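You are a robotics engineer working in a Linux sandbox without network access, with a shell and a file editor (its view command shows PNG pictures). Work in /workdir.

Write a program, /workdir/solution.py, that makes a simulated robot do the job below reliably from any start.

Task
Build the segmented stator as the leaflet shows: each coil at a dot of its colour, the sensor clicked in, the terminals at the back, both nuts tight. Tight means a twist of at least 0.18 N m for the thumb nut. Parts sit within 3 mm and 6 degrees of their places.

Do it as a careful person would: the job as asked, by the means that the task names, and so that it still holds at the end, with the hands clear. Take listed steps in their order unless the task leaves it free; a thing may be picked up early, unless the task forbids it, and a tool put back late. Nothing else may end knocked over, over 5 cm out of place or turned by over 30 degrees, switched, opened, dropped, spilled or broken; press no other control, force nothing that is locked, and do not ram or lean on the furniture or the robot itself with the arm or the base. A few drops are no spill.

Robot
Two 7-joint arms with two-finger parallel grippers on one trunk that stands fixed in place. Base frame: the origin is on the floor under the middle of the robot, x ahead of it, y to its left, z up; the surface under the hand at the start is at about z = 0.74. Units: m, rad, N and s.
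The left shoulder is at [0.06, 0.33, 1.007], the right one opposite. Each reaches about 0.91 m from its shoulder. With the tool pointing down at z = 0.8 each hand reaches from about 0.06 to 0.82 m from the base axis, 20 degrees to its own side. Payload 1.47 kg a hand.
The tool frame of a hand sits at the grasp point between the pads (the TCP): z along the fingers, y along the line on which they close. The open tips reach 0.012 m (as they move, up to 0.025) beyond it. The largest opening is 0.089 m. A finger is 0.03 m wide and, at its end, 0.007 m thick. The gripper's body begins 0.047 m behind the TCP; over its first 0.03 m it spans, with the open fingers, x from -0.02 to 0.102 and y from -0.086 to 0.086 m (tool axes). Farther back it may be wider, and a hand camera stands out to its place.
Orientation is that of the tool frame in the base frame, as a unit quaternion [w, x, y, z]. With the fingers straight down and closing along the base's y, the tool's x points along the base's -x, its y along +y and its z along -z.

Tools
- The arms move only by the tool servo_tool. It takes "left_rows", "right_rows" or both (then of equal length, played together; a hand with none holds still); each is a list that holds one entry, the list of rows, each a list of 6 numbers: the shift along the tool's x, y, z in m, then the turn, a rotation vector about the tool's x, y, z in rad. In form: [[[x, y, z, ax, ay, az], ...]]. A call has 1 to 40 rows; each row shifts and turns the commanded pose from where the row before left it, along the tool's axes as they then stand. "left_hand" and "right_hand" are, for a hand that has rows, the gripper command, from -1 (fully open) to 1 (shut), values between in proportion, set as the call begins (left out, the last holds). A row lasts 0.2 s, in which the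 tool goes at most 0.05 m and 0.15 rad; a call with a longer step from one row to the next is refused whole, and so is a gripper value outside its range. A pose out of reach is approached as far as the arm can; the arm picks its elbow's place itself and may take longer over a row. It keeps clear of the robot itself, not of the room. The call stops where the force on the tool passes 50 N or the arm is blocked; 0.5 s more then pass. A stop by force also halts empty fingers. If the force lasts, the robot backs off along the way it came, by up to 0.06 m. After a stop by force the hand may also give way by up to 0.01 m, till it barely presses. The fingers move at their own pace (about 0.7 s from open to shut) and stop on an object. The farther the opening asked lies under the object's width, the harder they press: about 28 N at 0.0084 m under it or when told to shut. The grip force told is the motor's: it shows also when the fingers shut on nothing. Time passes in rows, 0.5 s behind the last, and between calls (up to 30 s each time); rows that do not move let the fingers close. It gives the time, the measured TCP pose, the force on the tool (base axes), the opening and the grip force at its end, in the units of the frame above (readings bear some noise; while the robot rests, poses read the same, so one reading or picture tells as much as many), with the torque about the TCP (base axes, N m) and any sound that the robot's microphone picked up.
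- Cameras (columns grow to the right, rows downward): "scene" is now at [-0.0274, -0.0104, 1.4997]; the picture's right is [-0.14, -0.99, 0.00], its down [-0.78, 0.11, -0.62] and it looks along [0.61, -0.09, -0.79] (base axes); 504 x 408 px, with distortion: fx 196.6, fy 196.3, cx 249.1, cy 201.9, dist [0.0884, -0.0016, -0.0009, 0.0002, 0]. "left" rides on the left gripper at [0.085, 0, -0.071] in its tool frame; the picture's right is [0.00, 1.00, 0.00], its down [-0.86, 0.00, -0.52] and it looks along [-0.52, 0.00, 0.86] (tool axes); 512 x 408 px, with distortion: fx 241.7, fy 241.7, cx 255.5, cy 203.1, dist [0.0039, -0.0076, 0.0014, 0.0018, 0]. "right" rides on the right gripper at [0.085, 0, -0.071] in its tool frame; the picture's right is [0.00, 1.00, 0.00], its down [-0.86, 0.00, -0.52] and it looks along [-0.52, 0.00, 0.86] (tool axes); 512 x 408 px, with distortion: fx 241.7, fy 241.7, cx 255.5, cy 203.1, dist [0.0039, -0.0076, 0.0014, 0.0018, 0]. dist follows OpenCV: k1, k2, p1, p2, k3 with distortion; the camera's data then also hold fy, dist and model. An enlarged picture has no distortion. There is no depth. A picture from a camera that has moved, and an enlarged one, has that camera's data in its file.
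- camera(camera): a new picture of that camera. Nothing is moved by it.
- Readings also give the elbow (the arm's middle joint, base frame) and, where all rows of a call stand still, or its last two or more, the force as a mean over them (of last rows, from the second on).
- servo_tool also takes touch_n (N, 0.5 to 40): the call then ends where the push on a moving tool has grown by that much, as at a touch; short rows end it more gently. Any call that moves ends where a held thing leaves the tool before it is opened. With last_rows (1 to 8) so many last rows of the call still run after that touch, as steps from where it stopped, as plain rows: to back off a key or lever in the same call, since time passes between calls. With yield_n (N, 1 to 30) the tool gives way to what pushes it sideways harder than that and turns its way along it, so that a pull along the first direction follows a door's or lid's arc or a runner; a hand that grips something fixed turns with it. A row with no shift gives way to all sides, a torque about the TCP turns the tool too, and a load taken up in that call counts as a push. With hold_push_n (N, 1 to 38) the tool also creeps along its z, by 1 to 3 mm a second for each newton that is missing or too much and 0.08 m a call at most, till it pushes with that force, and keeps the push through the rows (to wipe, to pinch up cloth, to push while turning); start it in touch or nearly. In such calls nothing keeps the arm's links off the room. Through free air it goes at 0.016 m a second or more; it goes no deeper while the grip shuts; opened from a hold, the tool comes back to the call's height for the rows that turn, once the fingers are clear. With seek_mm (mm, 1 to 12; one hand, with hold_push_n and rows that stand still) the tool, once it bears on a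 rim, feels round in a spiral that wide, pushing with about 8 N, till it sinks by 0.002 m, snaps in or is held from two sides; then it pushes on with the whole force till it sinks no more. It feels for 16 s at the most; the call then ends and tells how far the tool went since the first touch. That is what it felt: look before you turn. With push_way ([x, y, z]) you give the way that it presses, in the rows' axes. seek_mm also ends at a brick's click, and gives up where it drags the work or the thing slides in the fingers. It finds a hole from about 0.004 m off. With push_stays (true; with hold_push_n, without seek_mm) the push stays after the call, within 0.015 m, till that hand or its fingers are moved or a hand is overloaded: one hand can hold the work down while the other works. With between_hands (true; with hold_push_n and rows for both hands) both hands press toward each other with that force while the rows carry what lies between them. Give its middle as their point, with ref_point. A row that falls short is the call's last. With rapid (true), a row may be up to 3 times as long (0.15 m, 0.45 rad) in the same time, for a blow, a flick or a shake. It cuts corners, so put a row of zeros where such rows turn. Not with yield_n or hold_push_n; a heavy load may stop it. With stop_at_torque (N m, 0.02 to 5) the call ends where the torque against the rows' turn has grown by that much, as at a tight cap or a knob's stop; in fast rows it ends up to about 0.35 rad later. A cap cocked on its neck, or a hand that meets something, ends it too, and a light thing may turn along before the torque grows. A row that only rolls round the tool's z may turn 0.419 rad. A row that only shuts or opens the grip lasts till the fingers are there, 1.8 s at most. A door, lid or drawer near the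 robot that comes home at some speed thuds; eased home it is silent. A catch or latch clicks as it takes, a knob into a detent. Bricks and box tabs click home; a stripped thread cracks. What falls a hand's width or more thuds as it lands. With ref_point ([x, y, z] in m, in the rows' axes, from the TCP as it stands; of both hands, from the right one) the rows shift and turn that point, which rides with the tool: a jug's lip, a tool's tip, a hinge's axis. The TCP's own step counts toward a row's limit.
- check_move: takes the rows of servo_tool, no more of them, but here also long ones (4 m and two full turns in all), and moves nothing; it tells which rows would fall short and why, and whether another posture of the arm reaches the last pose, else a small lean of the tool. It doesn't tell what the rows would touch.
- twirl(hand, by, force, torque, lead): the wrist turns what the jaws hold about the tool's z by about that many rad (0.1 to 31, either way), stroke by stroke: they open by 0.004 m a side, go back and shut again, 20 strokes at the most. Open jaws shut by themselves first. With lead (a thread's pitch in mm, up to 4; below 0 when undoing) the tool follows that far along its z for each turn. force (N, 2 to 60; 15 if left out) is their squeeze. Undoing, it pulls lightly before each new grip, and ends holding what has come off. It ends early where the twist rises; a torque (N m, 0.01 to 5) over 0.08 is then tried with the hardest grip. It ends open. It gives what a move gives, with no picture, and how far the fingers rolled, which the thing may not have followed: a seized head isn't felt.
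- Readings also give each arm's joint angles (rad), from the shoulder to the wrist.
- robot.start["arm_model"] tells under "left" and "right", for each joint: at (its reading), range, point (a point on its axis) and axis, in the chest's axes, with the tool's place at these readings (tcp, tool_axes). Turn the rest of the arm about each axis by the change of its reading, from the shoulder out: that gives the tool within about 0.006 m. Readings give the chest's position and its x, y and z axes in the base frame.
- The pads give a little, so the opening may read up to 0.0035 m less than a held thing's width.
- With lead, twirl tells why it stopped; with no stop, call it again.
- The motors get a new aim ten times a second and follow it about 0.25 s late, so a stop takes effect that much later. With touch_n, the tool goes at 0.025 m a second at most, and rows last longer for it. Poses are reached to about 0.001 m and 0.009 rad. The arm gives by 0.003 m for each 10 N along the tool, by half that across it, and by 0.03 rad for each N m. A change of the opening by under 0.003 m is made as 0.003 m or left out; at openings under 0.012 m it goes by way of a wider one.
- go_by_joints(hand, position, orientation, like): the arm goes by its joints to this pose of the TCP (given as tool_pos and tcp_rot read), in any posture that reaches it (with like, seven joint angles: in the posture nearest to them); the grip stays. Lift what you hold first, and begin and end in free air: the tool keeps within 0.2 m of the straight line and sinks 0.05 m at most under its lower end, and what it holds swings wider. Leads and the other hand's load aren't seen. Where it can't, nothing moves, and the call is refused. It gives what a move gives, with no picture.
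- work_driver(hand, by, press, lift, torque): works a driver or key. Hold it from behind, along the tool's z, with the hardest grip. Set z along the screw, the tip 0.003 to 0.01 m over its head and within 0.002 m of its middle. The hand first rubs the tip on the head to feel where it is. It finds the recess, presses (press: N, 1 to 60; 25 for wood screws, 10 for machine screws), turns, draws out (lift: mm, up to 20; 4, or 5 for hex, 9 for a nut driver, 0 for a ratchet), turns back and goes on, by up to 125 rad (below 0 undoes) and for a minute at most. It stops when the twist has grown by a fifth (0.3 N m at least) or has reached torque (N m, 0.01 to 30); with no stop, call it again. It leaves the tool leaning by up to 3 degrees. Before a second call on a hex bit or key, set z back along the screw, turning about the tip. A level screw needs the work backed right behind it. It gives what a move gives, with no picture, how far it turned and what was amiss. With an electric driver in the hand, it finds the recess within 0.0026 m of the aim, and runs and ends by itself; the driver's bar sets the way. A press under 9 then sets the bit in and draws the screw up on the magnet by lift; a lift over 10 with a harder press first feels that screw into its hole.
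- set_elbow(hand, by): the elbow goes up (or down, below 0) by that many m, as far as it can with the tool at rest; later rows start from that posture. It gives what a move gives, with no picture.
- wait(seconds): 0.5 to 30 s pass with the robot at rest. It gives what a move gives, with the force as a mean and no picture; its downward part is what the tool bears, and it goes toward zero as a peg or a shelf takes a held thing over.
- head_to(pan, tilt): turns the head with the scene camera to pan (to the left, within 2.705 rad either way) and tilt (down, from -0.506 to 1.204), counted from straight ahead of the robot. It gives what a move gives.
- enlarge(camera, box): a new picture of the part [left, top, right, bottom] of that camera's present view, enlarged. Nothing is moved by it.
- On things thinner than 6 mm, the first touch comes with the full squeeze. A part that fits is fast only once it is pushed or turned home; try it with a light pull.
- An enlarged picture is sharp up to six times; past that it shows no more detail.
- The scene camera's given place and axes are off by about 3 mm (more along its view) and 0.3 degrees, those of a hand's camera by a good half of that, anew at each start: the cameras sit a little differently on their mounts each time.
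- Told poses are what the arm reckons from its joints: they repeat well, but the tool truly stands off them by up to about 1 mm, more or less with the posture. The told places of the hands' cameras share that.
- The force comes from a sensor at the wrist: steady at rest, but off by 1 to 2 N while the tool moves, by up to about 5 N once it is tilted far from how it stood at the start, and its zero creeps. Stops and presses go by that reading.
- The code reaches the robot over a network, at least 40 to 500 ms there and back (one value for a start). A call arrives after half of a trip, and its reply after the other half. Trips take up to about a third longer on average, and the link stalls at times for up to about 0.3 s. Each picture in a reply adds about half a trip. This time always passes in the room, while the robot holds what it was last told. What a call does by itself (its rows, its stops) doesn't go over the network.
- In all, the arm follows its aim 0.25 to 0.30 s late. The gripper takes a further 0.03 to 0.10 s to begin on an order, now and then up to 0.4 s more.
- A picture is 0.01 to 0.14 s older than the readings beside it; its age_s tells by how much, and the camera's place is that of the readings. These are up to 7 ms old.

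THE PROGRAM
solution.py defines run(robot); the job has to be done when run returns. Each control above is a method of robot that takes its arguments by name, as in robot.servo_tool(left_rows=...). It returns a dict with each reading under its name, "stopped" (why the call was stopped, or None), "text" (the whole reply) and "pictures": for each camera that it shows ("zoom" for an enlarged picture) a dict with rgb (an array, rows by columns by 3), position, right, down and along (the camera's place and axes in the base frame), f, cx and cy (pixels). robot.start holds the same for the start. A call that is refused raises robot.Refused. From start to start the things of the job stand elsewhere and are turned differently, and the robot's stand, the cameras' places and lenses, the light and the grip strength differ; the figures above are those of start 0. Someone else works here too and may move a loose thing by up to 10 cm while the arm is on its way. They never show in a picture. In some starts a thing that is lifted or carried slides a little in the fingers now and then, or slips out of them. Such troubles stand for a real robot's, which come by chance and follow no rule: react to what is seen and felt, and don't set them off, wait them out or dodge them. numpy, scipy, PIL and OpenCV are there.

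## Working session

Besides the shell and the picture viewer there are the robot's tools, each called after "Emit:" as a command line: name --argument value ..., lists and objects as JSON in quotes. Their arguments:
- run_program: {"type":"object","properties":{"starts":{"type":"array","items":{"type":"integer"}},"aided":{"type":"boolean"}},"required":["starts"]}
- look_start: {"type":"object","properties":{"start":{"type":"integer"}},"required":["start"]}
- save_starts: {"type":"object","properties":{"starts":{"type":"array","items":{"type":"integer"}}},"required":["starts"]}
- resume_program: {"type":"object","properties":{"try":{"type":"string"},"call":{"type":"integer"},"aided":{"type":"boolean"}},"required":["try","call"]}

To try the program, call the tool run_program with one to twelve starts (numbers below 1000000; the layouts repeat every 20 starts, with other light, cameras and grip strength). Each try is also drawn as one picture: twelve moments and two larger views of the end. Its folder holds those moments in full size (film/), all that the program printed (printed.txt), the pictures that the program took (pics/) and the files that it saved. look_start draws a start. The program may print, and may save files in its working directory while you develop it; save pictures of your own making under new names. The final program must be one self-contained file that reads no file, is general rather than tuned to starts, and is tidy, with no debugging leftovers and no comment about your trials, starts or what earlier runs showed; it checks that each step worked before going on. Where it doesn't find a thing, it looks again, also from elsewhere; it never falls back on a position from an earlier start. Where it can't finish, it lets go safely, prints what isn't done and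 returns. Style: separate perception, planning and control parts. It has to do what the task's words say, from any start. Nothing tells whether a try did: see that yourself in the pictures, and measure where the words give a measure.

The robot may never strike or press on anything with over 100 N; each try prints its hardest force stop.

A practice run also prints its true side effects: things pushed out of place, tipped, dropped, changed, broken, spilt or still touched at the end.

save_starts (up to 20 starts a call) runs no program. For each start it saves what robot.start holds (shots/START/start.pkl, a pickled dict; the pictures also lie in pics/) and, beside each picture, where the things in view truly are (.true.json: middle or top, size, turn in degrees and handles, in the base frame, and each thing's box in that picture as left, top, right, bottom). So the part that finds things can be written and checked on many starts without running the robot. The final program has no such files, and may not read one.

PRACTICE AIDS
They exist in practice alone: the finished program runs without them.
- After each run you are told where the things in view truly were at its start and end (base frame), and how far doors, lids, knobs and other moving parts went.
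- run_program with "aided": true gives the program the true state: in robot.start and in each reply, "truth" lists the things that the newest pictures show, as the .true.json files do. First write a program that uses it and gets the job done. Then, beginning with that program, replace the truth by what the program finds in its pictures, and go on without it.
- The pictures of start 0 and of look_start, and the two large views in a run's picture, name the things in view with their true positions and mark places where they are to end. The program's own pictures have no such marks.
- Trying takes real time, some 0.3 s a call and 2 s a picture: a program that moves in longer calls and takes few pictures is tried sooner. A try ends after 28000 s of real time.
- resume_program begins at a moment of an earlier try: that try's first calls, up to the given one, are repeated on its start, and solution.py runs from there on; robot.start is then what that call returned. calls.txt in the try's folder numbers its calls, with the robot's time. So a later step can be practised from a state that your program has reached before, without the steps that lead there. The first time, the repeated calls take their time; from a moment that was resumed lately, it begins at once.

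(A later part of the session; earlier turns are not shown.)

```bash
cd /workdir; cat src/c_view.py; 
```

```text
# =============================================================================
# Perception: pictures, and the poses of things in them
# =============================================================================

# Weights of red, green and blue that make each paint stand out from the bench.
PAINTS = {"red": (1.0, -1.8, 0.8), "yellow": (-0.2, 1.0, -1.0), "blue": (-1.0, 0.0, 1.0),
          "green": (-1.0, 1.1, -0.1), "brass": (1.3, 0.0, -1.7), "black": (-0.4, -0.4, -0.4)}
# Each paint's hue and how far that strays, in degrees, and its least saturation.
HUES = {"red": (357, 13, 0.4), "yellow": (48, 12, 0.5), "blue": (222, 25, 0.45), "green": (135, 30, 0.35), "brass": (38, 12, 0.42)}
TABLE_COLOUR = np.array([168.0, 156.0, 130.0])


def painted(rgb, paint):
    """Which of some colours are a paint."""
    hue, saturation, value = np.moveaxis(cv2.cvtColor(np.atleast_3d(np.float32(rgb)), cv2.COLOR_RGB2HSV), -1, 0)
    if paint == "black":
        return (value < 95) & (saturation < 0.35)
    if paint == "grey":
        return (value >= 95) & (saturation < 0.16)
    middle, spread, palest = HUES[paint]
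    return (np.abs(wrap((hue - middle) * DEG)) < spread * DEG) & (saturation > palest) & (value > 40)


def hidden_by(solids, eye, points, margin=0.0):
    """Which points have a solid, grown by a margin, between them and the eye."""
    hidden = np.zeros(len(points), bool)
    rays = eye - points
    for planes in solids:
        heights = points @ planes[:, :3].T + planes[:, 3] - margin
        slopes = rays @ planes[:, :3].T
        crossings = -heights / np.where(np.abs(slopes) < 1e-12, 1e-12, slopes)
        enter = np.where(slopes < 0, crossings, 0).max(axis=1)
        leave = np.where(slopes >= 0, crossings, 1).min(axis=1)
        hidden |= (enter < leave) & (leave > 0)
    return hidden


def sample(image, pixels):
    """An image's values at pixels, which OpenCV wants in rows of a limited length."""
    count = pixels.size // 2
    rows = np.zeros((count // 256 + 1, 256, 2), np.float32)
    rows.reshape(-1, 2)[:count] = pixels.reshape(-1, 2)
    values = cv2.remap(image, rows, None, cv2.INTER_LINEAR, borderMode=cv2.BORDER_REPLICATE)
    return values.reshape((-1,) + image.shape[2:])[:count].reshape(pixels.shape[:-1] + image.shape[2:])


@dataclass
class Map:
    """A picture laid onto a plane: colours, places and which cells are seen. Rows run along the plane's x."""
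    rgb: np.ndarray
    places: np.ndarray
    seen: np.ndarray
    step: float

    def peaks(self, score, least, spacing):
        """The places and scores of a score's summits, the highest first."""
        score = np.where(self.seen, score, 0)
        summits = (score > least) & (score == ndimage.maximum_filter(score, int(spacing / self.step)))
        order = np.argsort(-score[summits])
        return list(zip(self.places[summits][order], score[summits][order]))

    def filtered(self, image, points, weights=1.0):
        """For each cell, the weighted mean of an image at points around it."""
        cells = np.round(points[:, :2] / self.step).astype(int)
        reach = np.abs(cells).max()
        kernel = np.zeros((2 * reach + 1, 2 * reach + 1), np.float32)
        np.add.at(kernel, tuple((cells + reach).T), weights / len(points))
        return cv2.filter2D(np.float32(image * self.seen), -1, kernel, borderType=cv2.BORDER_CONSTANT)


class View:
    """An enlarged picture of a hand's camera. `screens` are the solids that hide a part of it, the hand's at first."""

    def __init__(self, picture, mount, width, correction=np.eye(4), gains=1.0):
        self.raw = np.asarray(picture["rgb"], np.float32)
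        self.focal = picture["f"]
        self.middle = np.array([picture["cx"], picture["cy"]])
        self.size = np.array(self.raw.shape[1::-1])
        self.told = camera_pose(picture)
        self.tool = self.told @ inv(mount)
        self.screens = [planes @ inv(self.tool) for planes in hand_shape(round(width, 4)).solids[:-2]]
        self.correct(correction, gains)

    def correct(self, correction, gains):
        self.rgb = (self.raw * gains).astype(np.float32)
        self.camera = self.told @ correction
        self.eye = self.camera[:3, 3]
        self.fields = {}

    def project(self, points, camera=None):
        camera = self.camera if camera is None else camera
        local = (points - camera[:3, 3]) @ camera[:3, :3]
        return self.middle + self.focal * local[..., :2] / np.maximum(local[..., 2:], 0.005)

    def on_level(self, pixels, z):
        """Where the rays of pixels meet a height."""
        pixels = np.asarray(pixels, float)
        rays = np.concatenate([(pixels - self.middle) / self.focal, np.ones_like(pixels[..., :1])], -1) @ self.camera[:3, :3].T
        return self.eye + rays * (z - self.eye[2]) / np.minimum(rays[..., 2:], -1e-3)

    def pixel_size(self, point):
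        return (point - self.eye) @ self.camera[:3, 2] / self.focal

    def shows(self, points, margin=1.5 * MM):
        points = np.atleast_2d(points)
        pixels = self.project(points)
        inside = np.all((pixels > 3) & (pixels < self.size - 4), axis=1)
        return inside & ~hidden_by(self.screens, self.eye, points, margin)

    def colours(self, points):
        return sample(self.field("colour"), self.project(points))

    def field(self, paint):
        """The picture as the strength of a paint, or in colour for a thing without one."""
        if paint not in self.fields:
            image = self.rgb @ np.float32(PAINTS[paint]) if paint in PAINTS else self.rgb
            self.fields[paint] = cv2.GaussianBlur(image, (0, 0), 0.8)
        return self.fields[paint]

    def mask(self, paint):
        """The picture as 1 where it shows a paint, and as a little under 0 elsewhere."""
        if ("mask", paint) not in self.fields:
            self.fields["mask", paint] = np.where(painted(self.field("colour"), paint), 1.0, -0.6).astype(np.float32)
        return self.fields["mask", paint]

    def ahead(self, z):
        """The level pose at a height that the view is aimed at."""
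        return level(self.on_level(self.middle, z))

    def map(self, plane, half=0.39, step=1.5 * MM):
        span = np.arange(-round(half / step), round(half / step) + 1) * step
        places = carry(plane, lattice(span, span, [0])).reshape(len(span), len(span), 3)
        coarse = places[::4, ::4]
        seen = self.shows(coarse.reshape(-1, 3), 3 * MM).reshape(coarse.shape[:2])
        seen = ndimage.binary_erosion(seen, border_value=1).repeat(4, 0).repeat(4, 1)[:len(span), :len(span)]
        return Map(self.colours(places), places, seen, step)


def camera_pose(picture):
    axes = np.array([picture["right"], picture["down"], picture["along"]], float).T
    return pose(picture["position"], Rotation.from_matrix(axes).as_matrix())


def outline(view, shape, frame, creases=False):
    """The edge points of a thing at a pose that a view shows.

    Gives their places in the thing's frame, their pixels and the picture's
    way out of the thing at each.
    """
    eye = carry(inv(frame), view.eye)
    edges = shape.edges
    facing = np.einsum("nij,nj->ni", edges[:, 6:].reshape(-1, 2, 3), eye - edges[:, :3]) > 0
    keep = facing[:, 0] != facing[:, 1]
    if creases:
        keep |= facing[:, 0] & (np.sum(edges[:, 6:9] * edges[:, 9:], axis=1) < 0.5)
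    edges = edges[keep & (norm(np.cross(edges[:, 3:6], unit(eye - edges[:, :3])), axis=1) > 0.3)]
    out = unit(edges[:, 6:9] + edges[:, 9:])
    places = carry(frame, edges[:, :3])
    seen = ~hidden_by(shape.solids, eye, edges[:, :3] + 0.3 * MM * out) & view.shows(places, 1.0 * MM)
    edges, out, places = edges[seen], out[seen], places[seen]
    pixels = view.project(places)
    ways = unit(view.project(carry(frame, edges[:, :3] + 0.1 * MM * edges[:, 3:6])) - pixels)
    across = ways[:, ::-1] * (1, -1)
    outward = view.project(carry(frame, edges[:, :3] + 0.1 * MM * out)) - pixels
    across *= np.where(np.sum(across * outward, axis=1) < 0, -1, 1)[:, None]
    return edges[:, :3], pixels, across


def find_edges(view, paint, pixels, across, reach):
    """For each edge point, how far out the likeliest edge lies (pixels) and how sharp it is."""
    offsets = np.arange(-np.ceil(reach) - 2, np.ceil(reach) + 2.1, 0.5)
    along = across[:, ::-1] * (1, -1)
    lines = pixels[:, None] + across[:, None] * offsets[None, :, None]
    image = view.field(paint)
    profile = sum(sample(image, lines + side * along[:, None]) for side in (-1.5, 0, 1.5)) / 3
    drop = profile[:, :-4] - profile[:, 4:]
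    drop = drop if paint in PAINTS else norm(drop, axis=-1)
    offsets = offsets[2:-2]
    peak = (drop[:, 1:-1] >= drop[:, :-2]) & (drop[:, 1:-1] > drop[:, 2:])
    liking = np.sqrt(np.maximum(drop[:, 1:-1], 0)) * peak * np.exp(-0.5 * (offsets[1:-1] / (0.6 * reach)) ** 2)
    best, rows = liking.argmax(axis=1) + 1, np.arange(len(drop))
    before, at, after = drop[rows, best - 1], drop[rows, best], drop[rows, best + 1]
    between = np.clip(0.5 * (before - after) / np.minimum(before - 2 * at + after, -1e-6), -0.5, 0.5)
    return offsets[best] + 0.5 * between, np.where(liking.max(axis=1) > 0, at, 0)


@dataclass
class Fit:
    """A pose, and the share of the outline that the pictures bear out."""
    frame: np.ndarray
    support: float = 0.0


def refine(views, shape, paint, frame, slack, reach=3 * MM):
    """Draws a pose onto the edges in the views.

    `slack` is how far the pose may be off: along the base's three axes, then
    round them. All views but the last may slip a little, as the arm's reckoning does.
    """
    start, faint = frame, 5.0
    slack = np.r_[slack, np.full(2 * len(views) - 2, 0.3 * MM), 1e-6, 1e-6]
    slips = np.zeros((len(views), 2))
    fit = Fit(frame)
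    for narrowing in (1.0, 1.0, 0.7, 0.5, 0.35, 0.25, 0.15, 0.1, 0.1):
        jacobians, gaps, weights, agreeing = [], [], [], []
        for number, view in enumerate(views):
            places, pixels, across = outline(view, shape, frame, paint not in PAINTS)
            if len(places) < 8:
                continue
            size = view.pixel_size(frame[:3, 3])
            span = max(2.5, narrowing * reach / size, 2 * shape.roughness / size)
            gap, sharpness = find_edges(view, paint, pixels + slips[number] / size, across, span)
            arms = places @ frame[:3, :3].T
            jacobian = np.zeros((len(places), len(slack)))
            for column, move in enumerate([*np.eye(3), *(np.cross(axis, arms) for axis in np.eye(3))]):
                jacobian[:, column] = np.sum((view.project(arms + frame[:3, 3] + 1e-5 * move) - pixels) * across, axis=1) / 1e-5
            jacobian[:, 6 + 2 * number:8 + 2 * number] = across / size
            jacobians.append(jacobian)
            gaps.append(gap)
            weights.append(np.clip((sharpness - faint) / (3 * faint), 0, 1) / (1 + (gap / (0.35 * span)) ** 2) ** 2)
            agreeing.append((sharpness > faint) & (np.abs(gap) < max(1.0, shape.roughness / size)))
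        if not gaps:
            return Fit(frame)
        jacobian, gap, weight = np.vstack(jacobians), np.concatenate(gaps), 0.3 * np.concatenate(weights)
        drift = np.r_[frame[:3, 3] - start[:3, 3], turn_of(frame @ inv(start)), slips.ravel()]
        step = np.linalg.solve(jacobian.T * weight @ jacobian + np.diag(slack ** -2.0),
                               jacobian.T @ (weight * gap) - drift / slack ** 2)
        frame = pose(frame[:3, 3] + step[:3], spin(*step[3:6])[:3, :3] @ frame[:3, :3])
        slips += step[6:].reshape(-1, 2)
        fit = Fit(frame, min(np.concatenate(agreeing).mean(), agreeing[-1].mean() + 0.1))
    return fit
```

```bash
cd /workdir; cat src/d_find.py
```

```text
def contrast(views, shape, paint, frame, shifts=np.zeros((1, 3))):
    """Of a pose's shifts, the one whose outline lies best on the views' edges, with its score from 0 to 1."""
    scores = np.zeros(len(shifts))
    for view in views:
        _, pixels, across = outline(view, shape, frame, paint not in PAINTS)
        if len(pixels) < 12:
            continue
        thin = slice(None, None, 1 + len(pixels) // 200)
        offsets = view.project(frame[:3, 3] + shifts) - view.project(frame[:3, 3])
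        middles, image = pixels[thin] + offsets[:, None], view.field(paint)
        reach = max(1.0, 0.8 * MM / view.pixel_size(frame[:3, 3]))
        drop = sample(image, middles - reach * across[thin]) - sample(image, middles + reach * across[thin])
        drop = drop if paint in PAINTS else norm(drop, axis=-1)
        scores += np.tanh(drop / 25).mean(axis=1) / len(views)
    return scores.max(), shift(*shifts[scores.argmax()]) @ frame


def overlap(views, shape, paint, frame, shifts=np.zeros((1, 3))):
    """Of a pose's shifts, the one whose skin covers most of the views' paint and least else, with that area as its score."""
    scores = np.zeros(len(shifts))
    for view in views:
        eye = carry(inv(frame), view.eye)
        places, normals = shape.skin[:, :3], shape.skin[:, 3:]
        slants = np.sum(unit(eye - places) * normals, axis=1)
        seen = np.flatnonzero(slants > 0.1)
        seen = seen[~hidden_by(shape.solids, eye, places[seen] + 0.1 * MM * normals[seen])]
        offsets = view.project(frame[:3, 3] + shifts) - view.project(frame[:3, 3])
        scores += sample(view.mask(paint), view.project(carry(frame, places[seen])) + offsets[:, None]) @ slants[seen]
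    return max(scores.max(), 0.0), shift(*shifts[scores.argmax()]) @ frame


def best_fit(views, kind, frames, shifts, slack, tries=3, measure=contrast):
    """The best fit that grows from any of several guesses."""
    ranked = sorted((measure(views, kind.shape, kind.paint, frame, shifts) for frame in frames), key=lambda guess: -guess[0])
    fits = [refine(views, kind.shape, kind.paint, frame, slack, 2 * MM) for _, frame in ranked[:tries]]
    return max(fits, key=lambda fit: fit.support * measure(views, kind.shape, kind.paint, fit.frame)[0])


def commonest_paint(colours, paints, least=0.5):
    shares = {paint: painted(colours[None], paint).mean() for paint in paints}
    paint = max(shares, key=shares.get)
    return paint if shares[paint] > least else None


def dot_places(housing):
    return carry(housing, circle(DOT_RADIUS, 0, 12))


def find_housing(view, near, half=0.39, step=1.5 * MM):
    """The housing by its ring of twelve dots, its yaw known up to a twelfth of a turn; or None."""
    plan = view.map(level(near[:3, 3]), half, step)
    chroma = plan.rgb.max(axis=2) - plan.rgb.min(axis=2)
    spots = cv2.morphologyEx(chroma, cv2.MORPH_TOPHAT, np.ones((int(11 * MM / step),) * 2, np.uint8))
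    spots = cv2.GaussianBlur(np.clip(spots / 40 - 0.3, 0, 1), (0, 0), 1.5 * MM / step)
    found = []
    for yaw in np.arange(-15, 15, 1.5) * DEG:
        points = carry(spin(z=yaw - 7.5 * DEG), circle(DOT_RADIUS, 0, 24))
        score = plan.filtered(spots, points, np.resize([-2.0, 2.0], 24))
        found += [(height, level(place, yaw)) for place, height in plan.peaks(score, 0.35, 0.05)[:1]]
    return max(found, key=lambda each: each[0])[1] if found else None


def face_back(views, housings):
    """The turn by whole slots that puts the sensor's socket at the front of the housing's frame."""
    def socket_score(view, frame):
        hole, boss = (view.colours(carry(frame, circle(radius, 0, 12, SOCKET))).mean(axis=1) for radius in (0.7 * MM, 5.5 * MM))
        return np.percentile(boss, 20) - hole.mean()
    turns = [spin(z=slots * 30 * DEG) for slots in range(-2, 3)]
    return max(turns, key=lambda turn: sum(socket_score(view, frame @ turn) for view, frame in zip(views, housings)))


def table_gains(view, housing):
    """The gains that give the bench round the housing its known colour."""
    points = carry(housing, lathe(*[(radius, -RIM_HEIGHT) for radius in np.arange(0.125, 0.17, 0.005)], count=90))
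    colours = sample(view.raw, view.project(points[view.shows(points)]))
    logs = np.log(colours + 5)
    tints = logs - 0.8 * logs.mean(axis=1, keepdims=True)
    alike = norm(tints[:, None] - tints[None], axis=-1) < 0.04
    warm = tints[:, 0] - tints[:, 2] > np.percentile(tints[:, 0] - tints[:, 2], 35)
    return TABLE_COLOUR / np.median(colours[alike[(alike.sum(axis=1) * warm).argmax()]], axis=0)


def read_dots(views, housings):
    """The colour of each slot's dot."""
    colours = [view.colours(dot_places(frame)[:, None] + circle(MM, 0, 6)) for view, frame in zip(views, housings)]
    dots = [commonest_paint(each, COILS, 0.25) for each in np.concatenate(colours, axis=1)]
    if any(dots.count(paint) != kind.count for paint, kind in COILS.items()):
        raise Trouble(f"the dots read as {dots}")
    return dots


def dot_pixels(view, housing, paints):
    """The slots whose dots a view shows whole, and the pixels of their middles."""
    found = {}
    for slot, (centre, paint) in enumerate(zip(dot_places(housing), paints)):
        border = centre + circle(DOT_SIZE, 0, 20)
        if not view.shows(border).all():
            continue
        pixels, middle, size = view.project(border), view.project(centre), view.pixel_size(centre)
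        across, offset = unit(pixels - middle), np.zeros(2)
        for reach in (2.5 * MM, 1.5 * MM, MM):
            gap, sharpness = find_edges(view, paint, pixels + offset, across, max(2.5, reach / size))
            terms, sharp = np.c_[across, np.ones(len(gap))], sharpness > 15
            change = np.linalg.lstsq(terms[sharp], gap[sharp], rcond=None)[0]
            offset += change[:2]
        if sharp.mean() > 0.9 and np.std(gap - terms @ change) * size < 0.25 * MM and abs(change[2]) * size < 0.6 * MM:
            found[slot] = middle + offset
    return found


def fit_housing(sightings, housing, slack, camera_slack=None):
    """Fits the housing's place and yaw, and with a slack for it the camera's mounting, to views of the dots.

    Gives the housing's pose, the camera's correction and the misfit that is left, in m.
    """
    def unpack(numbers):
        frame = level(housing[:3, 3] + numbers[:3], yaw_of(housing) + numbers[3])
        return frame, pose(numbers[4:7], numbers[7:]) if camera_slack is not None else np.eye(4)

    def misfits(numbers):
        frame, correction = unpack(numbers)
        places = dot_places(frame)
        return np.concatenate([(view.project(places[slot], view.camera @ correction) - pixel) * view.pixel_size(places[slot])
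                               for view, pixels in sightings for slot, pixel in pixels.items()])

    slacks = np.r_[slack, camera_slack if camera_slack is not None else []]

    def residuals(numbers):
        gaps = misfits(numbers) / (0.25 * MM)
        return np.r_[gaps / (1 + (gaps / 3) ** 2) ** 0.25, numbers / slacks]

    numbers = least_squares(residuals, np.zeros(len(slacks)), x_scale=np.minimum(slacks, 0.01)).x
    return *unpack(numbers), np.sqrt(np.mean(misfits(numbers) ** 2))


@dataclass(eq=False)
class Thing:
    """A loose part where it was last seen, and how often it has been tried there."""
    kind: Kind
    frame: np.ndarray
    support: float
    tries: int = 0

    @property
    def points(self):
        return carry(self.frame, self.kind.shape.points)


def upright_first(kind, frame):
    """A round thing's pose with its x as far up as it goes, the side from which it is gripped."""
    return frame @ spin(z=np.arctan2(frame[2, 1], frame[2, 0])) if kind.round else frame


def turn_ring(views, kind, frame):
    """Turns a ring in its own plane until its ears lie on those in the views."""
    turns = [frame @ spin(z=yaw) for yaw in np.arange(0, 180, 3) * DEG]
    ears = Shape()
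    ears.edges = kind.shape.edges[norm(kind.shape.edges[:, :2], axis=1) > RING_OUTER + MM]
    return max(turns, key=lambda turned: contrast(views, ears, kind.paint, turned)[0])


def paint_share(views, points, paint):
    """The share of some points that the views show in a paint."""
    shown = np.concatenate([painted(view.colours(points[None]), paint)[0][view.shows(points)] for view in views])
    return shown.mean() if len(shown) > 8 else 0.3


def terminal_seen(views, kind, frame):
    """How much of a ring's paint the views show where its terminal belongs, from 0 to 1."""
    sleeve = lathe((4.5 * MM, 0), (3 * MM, 5 * MM), centre=STUD_RADIUS * heading(TERMINALS[kind.paint]), count=10)
    return paint_share(views, carry(frame, sleeve), kind.paint)


def bore_seen(views, frame):
    """How much darker than the brass round it the views show the place where a nut has the mouth of its bore."""
    score = 0.0
    for view in views:
        facing = unit(carry(inv(frame), view.eye))[2]
        mouth, rim = (carry(frame, circle(radius, NUT_HALF if facing > 0 else -NUT_FOOT, 16)) for radius in (2.2 * MM, 4.6 * MM))
        if view.shows(rim).all():
            score += abs(facing) * np.log((view.colours(rim).mean() + 5) / (view.colours(mouth).mean() + 5))
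    return score


def sighted(views, kind, fit):
    """The thing that a fit shows. The sensor's pin, a nut's bore and a ring's terminal tell which way round they lie."""
    frame = fit.frame
    if kind is NUT and abs(frame[2, 2]) > 0.5:
        frame = max(frame, frame @ spin(x=np.pi), key=lambda each: bore_seen(views, each))
    if kind is SENSOR and abs(frame[2, 2]) < 0.7:
        frame = max(frame, frame @ spin(x=np.pi), key=lambda each: contrast(views, PIN, "colour", each)[0])
    if kind.paint in TERMINALS and kind.hollow:
        frame = max(frame, frame @ spin(z=np.pi), key=lambda each: terminal_seen(views, kind, each))
    return Thing(kind, upright_first(kind, frame), fit.support)


def ring_guesses(view, paint, plane, half=0.39, step=1.5 * MM):
    """Where a ring may lie in a plane, by its two circles and the paint between them: scores and poses."""
    plan = view.map(plane, half, step)
    band = circle((RING_OUTER + RING_INNER) / 2)
    seen = np.maximum(plan.filtered(1.0, band), 0.7)
    filled = plan.filtered(painted(plan.rgb, paint), band) / seen
    if filled.max() < 0.5:
        return []
    along_x, along_y = cv2.Sobel(plan.rgb, -1, 0, 1) / 8, cv2.Sobel(plan.rgb, -1, 1, 0) / 8
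    doubled = np.sum((along_x + 1j * along_y) ** 2, axis=2)
    doubled /= np.abs(doubled) + 12
    parts = [cv2.GaussianBlur(np.float32(part), (0, 0), 1.2) for part in (doubled.real, doubled.imag)]
    scores = []
    for radius in (RING_OUTER, RING_INNER):
        points = circle(radius, 0, 180)
        twice = 2 * np.arctan2(points[:, 1], points[:, 0])
        scores.append(plan.filtered(parts[0], points, np.cos(twice)) + plan.filtered(parts[1], points, np.sin(twice)))
    score = np.minimum(*scores) / seen * filled * (filled > 0.5)
    return [(height, pose(place, plane[:3, :3])) for place, height in plan.peaks(score, 0.17, 0.06)]


def fit_ring_to(views, kind, guess):
    """The ring that grows from a guess of its plane and middle."""
    slack = [0.01, 0.01, 0.01, 0.15, 0.15, 0.15]
    for reach in (7 * MM, 4 * MM):
        guess = refine(views, HOOP, kind.paint, guess, slack, reach).frame
    return sighted(views, kind, refine(views, kind.shape, kind.paint, turn_ring(views, kind, guess), slack, 2 * MM))


def find_flat_rings(view, kind, table_z):
    guesses = ring_guesses(view, kind.paint, view.ahead(table_z + 14 * MM))
    return [fit_ring_to([view], kind, guess) for _, guess in guesses[:3]]


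def find_leaning_ring(views, kind, centre, half, widest):
    """The likeliest ring round a point of the bench that leans by up to an angle, or None."""
    guesses = []
    for turn in tilts(10 * DEG, widest):
        slope = np.sin(tilt_of(turn))
        facing = sorted(views, key=lambda view: -unit(view.eye - centre) @ turn[:3, 2])[:2]
        offsets = np.arange(0.012 - 0.7 * half * slope, 0.11 + 0.7 * half * slope, 0.02)
        for view, offset in itertools.product(facing, offsets):
            guesses += [(score, guess) for score, guess in ring_guesses(view, kind.paint, level(centre) @ turn @ shift(z=offset), half, 2.5 * MM)
                        if -0.015 < guess[2, 3] - centre[2] - RING_OUTER * slope < 0.11]
    chosen = []
    for _, guess in sorted(guesses, key=lambda each: -each[0]):
        if len(chosen) < 12 and all(norm(guess[:3, 2] - other[:3, 2]) > 0.2 or norm((guess - other)[:3, 3]) > 0.012 for other in chosen):
            chosen.append(guess)
    return max((fit_ring_to(views, kind, guess) for guess in chosen), key=lambda thing: thing.support, default=None)


def find_small(view, kind, floor_z, rests, known):
    """Coils, nuts or the sensor by their paint, leaving out what belongs to things that are known."""
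    plan = view.map(view.ahead(floor_z + carry(kind.resting(rests[0], (0, 0, 0), 0), kind.heart)[2]))
    density = cv2.GaussianBlur(np.float32(painted(plan.rgb, kind.paint) & plan.seen), (0, 0), 4.5 * MM / plan.step)
    span = np.arange(-8, 8.1, 1.0) * MM
    taken = [view.project(points) for points in known]
    things = []
    for place, _ in plan.peaks(density, 0.25, 0.02)[:24]:
        pixel, size = view.project(place), view.pixel_size(place)
        if any(norm(pixels - pixel, axis=1).min() * size < 4 * MM for pixels in taken):
            continue
        guesses = []
        for rest in rests:
            endless = kind.round and abs(rest[2, 2]) > 0.99
            for yaw in [0.0] if endless else all_round(15 * DEG):
                frame = kind.resting(rest, (0, 0, floor_z), yaw)
                heart = carry(frame, kind.heart)
                guesses.append(shift(*(view.on_level(pixel, heart[2]) - heart)) @ frame)
        fit = best_fit([view], kind, guesses, lattice(span, span, [0]), [5 * MM, 5 * MM, 2 * MM, 0.04, 0.04, 0.2])
        things.append(sighted([view], kind, fit))
        if fit.support > 0.6:
            taken.append(view.project(things[-1].points))
    return things


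def paint_spots(views, paint, centre, half, known):
    """Places over a point of the bench where the views agree on a paint that is not that of the known points; the densest first."""
    step, layers, places = 2 * MM, [], []
    for z in np.arange(0, 0.11, step):
        plans = [view.map(level(centre + z * UP), half, step) for view in views]
        votes, voters = sum(painted(plan.rgb, paint) & plan.seen for plan in plans), sum(plan.seen for plan in plans)
        layers.append((votes > 1) * 0.3 ** (voters - votes))
        places.append(plans[0].places)
    agreed, places = np.array(layers), np.array(places)
    cells = places[agreed > 0]
    fresh = sum((KDTree(view.project(known)).query(view.project(cells))[0] * view.pixel_size(cells) > 4 * MM)
                & painted(view.colours(cells[:, None]), paint)[:, 0] for view in views) if len(cells) else 0
    agreed[agreed > 0] *= fresh > 1
    density = ndimage.gaussian_filter(agreed, 5 * MM / step, mode="constant")
    summits = (density > 0.05) & (density == ndimage.maximum_filter(density, 9))
    return places[summits][np.argsort(-density[summits])]


def find_fallen_small(views, kind, spots):
    """A coil, a nut or the sensor that has its heart at one of the first spots of its paint, however it lies."""
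    guesses = []
    for spot in spots[:2]:
        if kind.round:
            turns = tilts(20 * DEG, np.pi)
        else:
            ways = [spot - other for other in spots[:8] if 34 * MM < norm(spot - other) < 56 * MM]
            turns = [turn @ spin(z=roll) for turn in [*map(pointing, ways), *tilts(25 * DEG, 50 * DEG)] for roll in all_round(20 * DEG)]
        guesses += [shift(*(spot - carry(turn, kind.heart))) @ turn for turn in turns]
    span = np.arange(-8, 8.1, 2) * MM
    slack = [5 * MM] * 3 + [0.2] * 3
    frame = best_fit(views, kind, guesses, lattice(span, span, span * 1.25 - 3 * MM), slack, 12, overlap).frame
    return sighted(views, kind, best_fit(views, kind, [frame, frame @ spin(x=np.pi)], np.zeros((1, 3)), slack, 2, overlap))


def locate(views, thing):
    """A thing's exact pose from close views, starting from where it was seen."""
    kind, frame = thing.kind, thing.frame
    span = np.arange(-5, 5.1, 0.7) * MM
    shifts = lattice(span, span, [0])
    if kind.hollow:
        return refine(views, kind.shape, kind.paint, frame, [0.01, 0.01, 0.01, 0.15, 0.15, 0.15], 5 * MM)
    turns = [frame[:3, :3]]
    fit = best_fit(views, kind, [frame], shifts, [5 * MM, 5 * MM, 2 * MM, 0.1, 0.1, 0.2])
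    if fit.support > 0.75 and not kind.round:
        return fit
    if kind.round:
        turns += [(spin(z=yaw) @ rest)[:3, :3] for rest in kind.rests for yaw in all_round(30 * DEG)[:1 if abs(rest[2, 2]) > 0.99 else None]]
    pixel = views[-1].project(frame[:3, 3])
    guesses = [pose(views[-1].on_level(pixel, frame[2, 3] + rise), turn) for turn in turns for rise in (0, 4 * MM, -4 * MM, 8 * MM)]
    return max(fit, best_fit(views, kind, guesses, shifts, [5 * MM] * 3 + [0.2] * 3, 5), key=lambda each: each.support)


def locate_held(view, kind, expected):
    """A held thing's pose; it may have slid along the pads or turned between them."""
    fit = refine([view], kind.shape, kind.paint, expected, [1.5 * MM] * 3 + [0.02] * 3, 2 * MM)
    if fit.support > 0.7:
        return fit
    pads, slack = view.tool @ shift(z=20 * MM), [4 * MM] * 3 + [0.1] * 3
    slid = [shift(*view.tool[:3, 2] * slide) @ expected for slide in (0, 3 * MM, 6 * MM)]
    turned = [pads @ spin(y=angle) @ inv(pads) @ guess for angle in np.arange(-30, 31, 3) * DEG for guess in slid]
    shifts = np.arange(-10, 10.1, 0.7)[:, None] * MM * view.tool[:3, 0]
    others = [refine([view], kind.shape, kind.paint, guess, slack, 2 * MM) for guess in slid[1:]]
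    other = max(*others, best_fit([view], kind, turned, shifts, slack), key=lambda each: each.support)
    return other if other.support > fit.support + 0.12 else fit


def locate_on_stud(view, expected):
    """A nut's pose on its stud, where only its height is in doubt."""
    slack = [0.4 * MM, 0.4 * MM, 3 * MM] + [0.001] * 3
    return max((refine([view], NUT.shape, NUT.paint, raised(expected, rise), slack) for rise in (0, 2.5 * MM, -2.5 * MM)),
               key=lambda fit: fit.support)


def find_post(views, table_z, near):
    """The sensor's holder, a grey post with a dark hole, if it stands near a place."""
    scores = []
    for view in views:
        plan = view.map(level((*near[:2], table_z + POST_HEIGHT)), 0.06, 0.5 * MM)
        grey = np.log(plan.rgb.min(axis=2) + 10)
        sectors = [plan.filtered(grey, circle(5 * MM, 0, 5, (0, 0), angle, angle + np.pi / 3)) for angle in all_round(np.pi / 3)]
        dark = np.log(plan.rgb.max(axis=2) + 10)
        scores.append(cv2.dilate(np.min(sectors, axis=0) - plan.filtered(dark, circle(MM, 0, 8)), np.ones((5, 5))))
    summits = plan.peaks(cv2.GaussianBlur(np.min(scores, axis=0), (0, 0), 2), 0.4, 0.02)
    return level(summits[0][0]) if summits else None


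CELL = 5 * MM


class Bench:
    """What is known of the bench: the housing, the parts in it, the loose things, free places and grasps that missed."""

    def __init__(self):
        self.housing = None
        self.dots = []
        self.seated = []
        self.things = []
        self.vacated = []
        self.misses = []
        self.post = None
        self.cells = lattice(0.1 + CELL * np.arange(170), -0.9 + CELL * np.arange(320), [0]).reshape(170, 320, 3)
        self.bare = np.zeros(self.cells.shape[:2], bool)

    @property
    def table_z(self):
        return ROUGH_TABLE_Z if self.housing is None else self.housing[2, 3] - RIM_HEIGHT

    def parts(self, without=None):
        """The kind and pose of each part, in the housing or loose."""
        seated = [(kind, self.housing @ frame) for kind, frame in self.seated]
        return seated + [(thing.kind, thing.frame) for thing in self.things if thing is not without]

    def obstacles(self, without=None):
        shapes = [(HOUSING, self.housing)] + [(kind.shape, frame) for kind, frame in self.parts(without)]
        shapes += [] if self.post is None else [(POST, self.post)]
        return np.vstack([carry(frame, shape.points) for shape, frame in shapes])

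    def cells_of(self, points):
        """The index of the cells under some points."""
        cells = np.round((points[:, :2] - self.cells[0, 0, :2]) / CELL).astype(int)
        return tuple(np.clip(cells, 0, np.array(self.bare.shape) - 1).T)

    def heights(self, without=None):
        """For each cell, the height of what is known to stand on it."""
        points, heights = self.obstacles(without), np.zeros(self.bare.shape)
        np.maximum.at(heights, self.cells_of(points), np.maximum(points[:, 2] - self.table_z, MM))
        return heights

    def screens(self, near, without=None):
        """The solids round a place that may hide a thing there."""
        solids = [(planes, self.housing) for planes in HOUSING.solids]
        solids += [(kind.shape.hull, frame) for kind, frame in self.parts(without) if not kind.hollow]
        return [planes @ inv(frame) for planes, frame in solids if norm(frame[:2, 3] - near[:2]) < 0.15]

    def painted_points(self, paint):
        """The points of all that is known to have a paint, or one that may be taken for it."""
        alike = ("yellow", "brass") if paint in ("yellow", "brass") else (paint,)
        return np.vstack([dot_places(self.housing)] + [carry(frame, kind.shape.points) for kind, frame in self.parts() if kind.paint in alike])

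    def loose(self, kind):
        return [thing for thing in self.things if thing.kind is kind]

    def missing(self, kind):
        return kind.count - sum(each is kind for each, _ in self.parts())

    def settled(self, kind, frame):
        """A pose as seen, but not sunk into the bench."""
        return raised(frame, max(0.0, self.table_z - kind.shape.lowest(frame)))

    def forget(self, thing):
        self.things = [each for each in self.things if each is not thing]

    def take(self, thing):
        """Notes that a thing has left its place, which is one to put things down at if it lay well there."""
        self.forget(thing)
        if tilt_of(thing.frame) < 12 * DEG and thing.points[:, 2].min() < self.table_z + 0.02 and apart(thing.frame, self.housing) > 0.14:
            self.vacated.append(thing)

    def add(self, thing, least=0.55):
        """Keeps a sighting if it is good, in place of a poorer one of the same thing or of one too many."""
        seated = [self.housing @ frame for kind, frame in self.seated if kind is thing.kind]
        if thing.support < least or any(norm((frame - thing.frame)[:3, 3]) < 0.012 for frame in seated):
            return
        rivals = [each for each in self.loose(thing.kind) if norm((each.frame - thing.frame)[:3, 3]) < 0.015]
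        if not rivals and self.missing(thing.kind) <= 0:
            rivals = self.loose(thing.kind)
            if not rivals:
                return
        if rivals:
            weakest = min(rivals, key=lambda each: each.support)
            if weakest.support >= thing.support:
                return
            self.forget(weakest)
        self.things.append(replace(thing, frame=self.settled(thing.kind, thing.frame)))

    def search(self, view):
        """Adds the things that a view from above shows lying in a usual way."""
        for kind in RINGS.values():
            for thing in find_flat_rings(view, kind, self.table_z):
                if apart(thing.frame, self.housing) > 0.02:
                    self.add(thing)
        for kind in (*COILS.values(), SENSOR, NUT):
            built = carry(self.housing, HOUSING.points[norm(HOUSING.points[:, :2], axis=1) < 0.062])
            known = [built] + [thing.points for thing in self.things if thing.kind is not kind]
            for thing in find_small(view, kind, self.table_z + 3 * MM, kind.rests if kind.round else kind.rests[:1], known):
                self.add(thing)

    def check(self, views, centre, half):
        """Forgets the things round a point that the views no longer show in their places, and gives their kinds."""
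        gone = []
        for thing in [thing for thing in self.things if norm(thing.frame[:2, 3] - centre[:2]) < half]:
            fits = [refine([view], thing.kind.shape, thing.kind.paint, thing.frame, [MM] * 3 + [0.02] * 3, 2 * MM)
                    for view in views if view.shows(thing.points).mean() > 0.8]
            log("check", thing.kind.name, thing.frame, np.array([fit.support for fit in fits]))
            if len(fits) > 1 and max(fit.support for fit in fits) < 0.6:
                self.forget(thing)
                gone.append(thing.kind)
        return gone

    def note_bare(self, view):
        places = (self.cells + self.table_z * UP).reshape(-1, 3)
        seen = view.shows(places, 4 * MM) & (norm(places[:, :2] - view.eye[:2], axis=1) < 0.35)
        shades = np.log((view.colours(places[seen]) + 5) / (TABLE_COLOUR + 5))
        self.bare.reshape(-1)[seen] = (np.ptp(shades, axis=1) < 0.12) & (np.abs(shades.mean(axis=1)) < 0.4)
```

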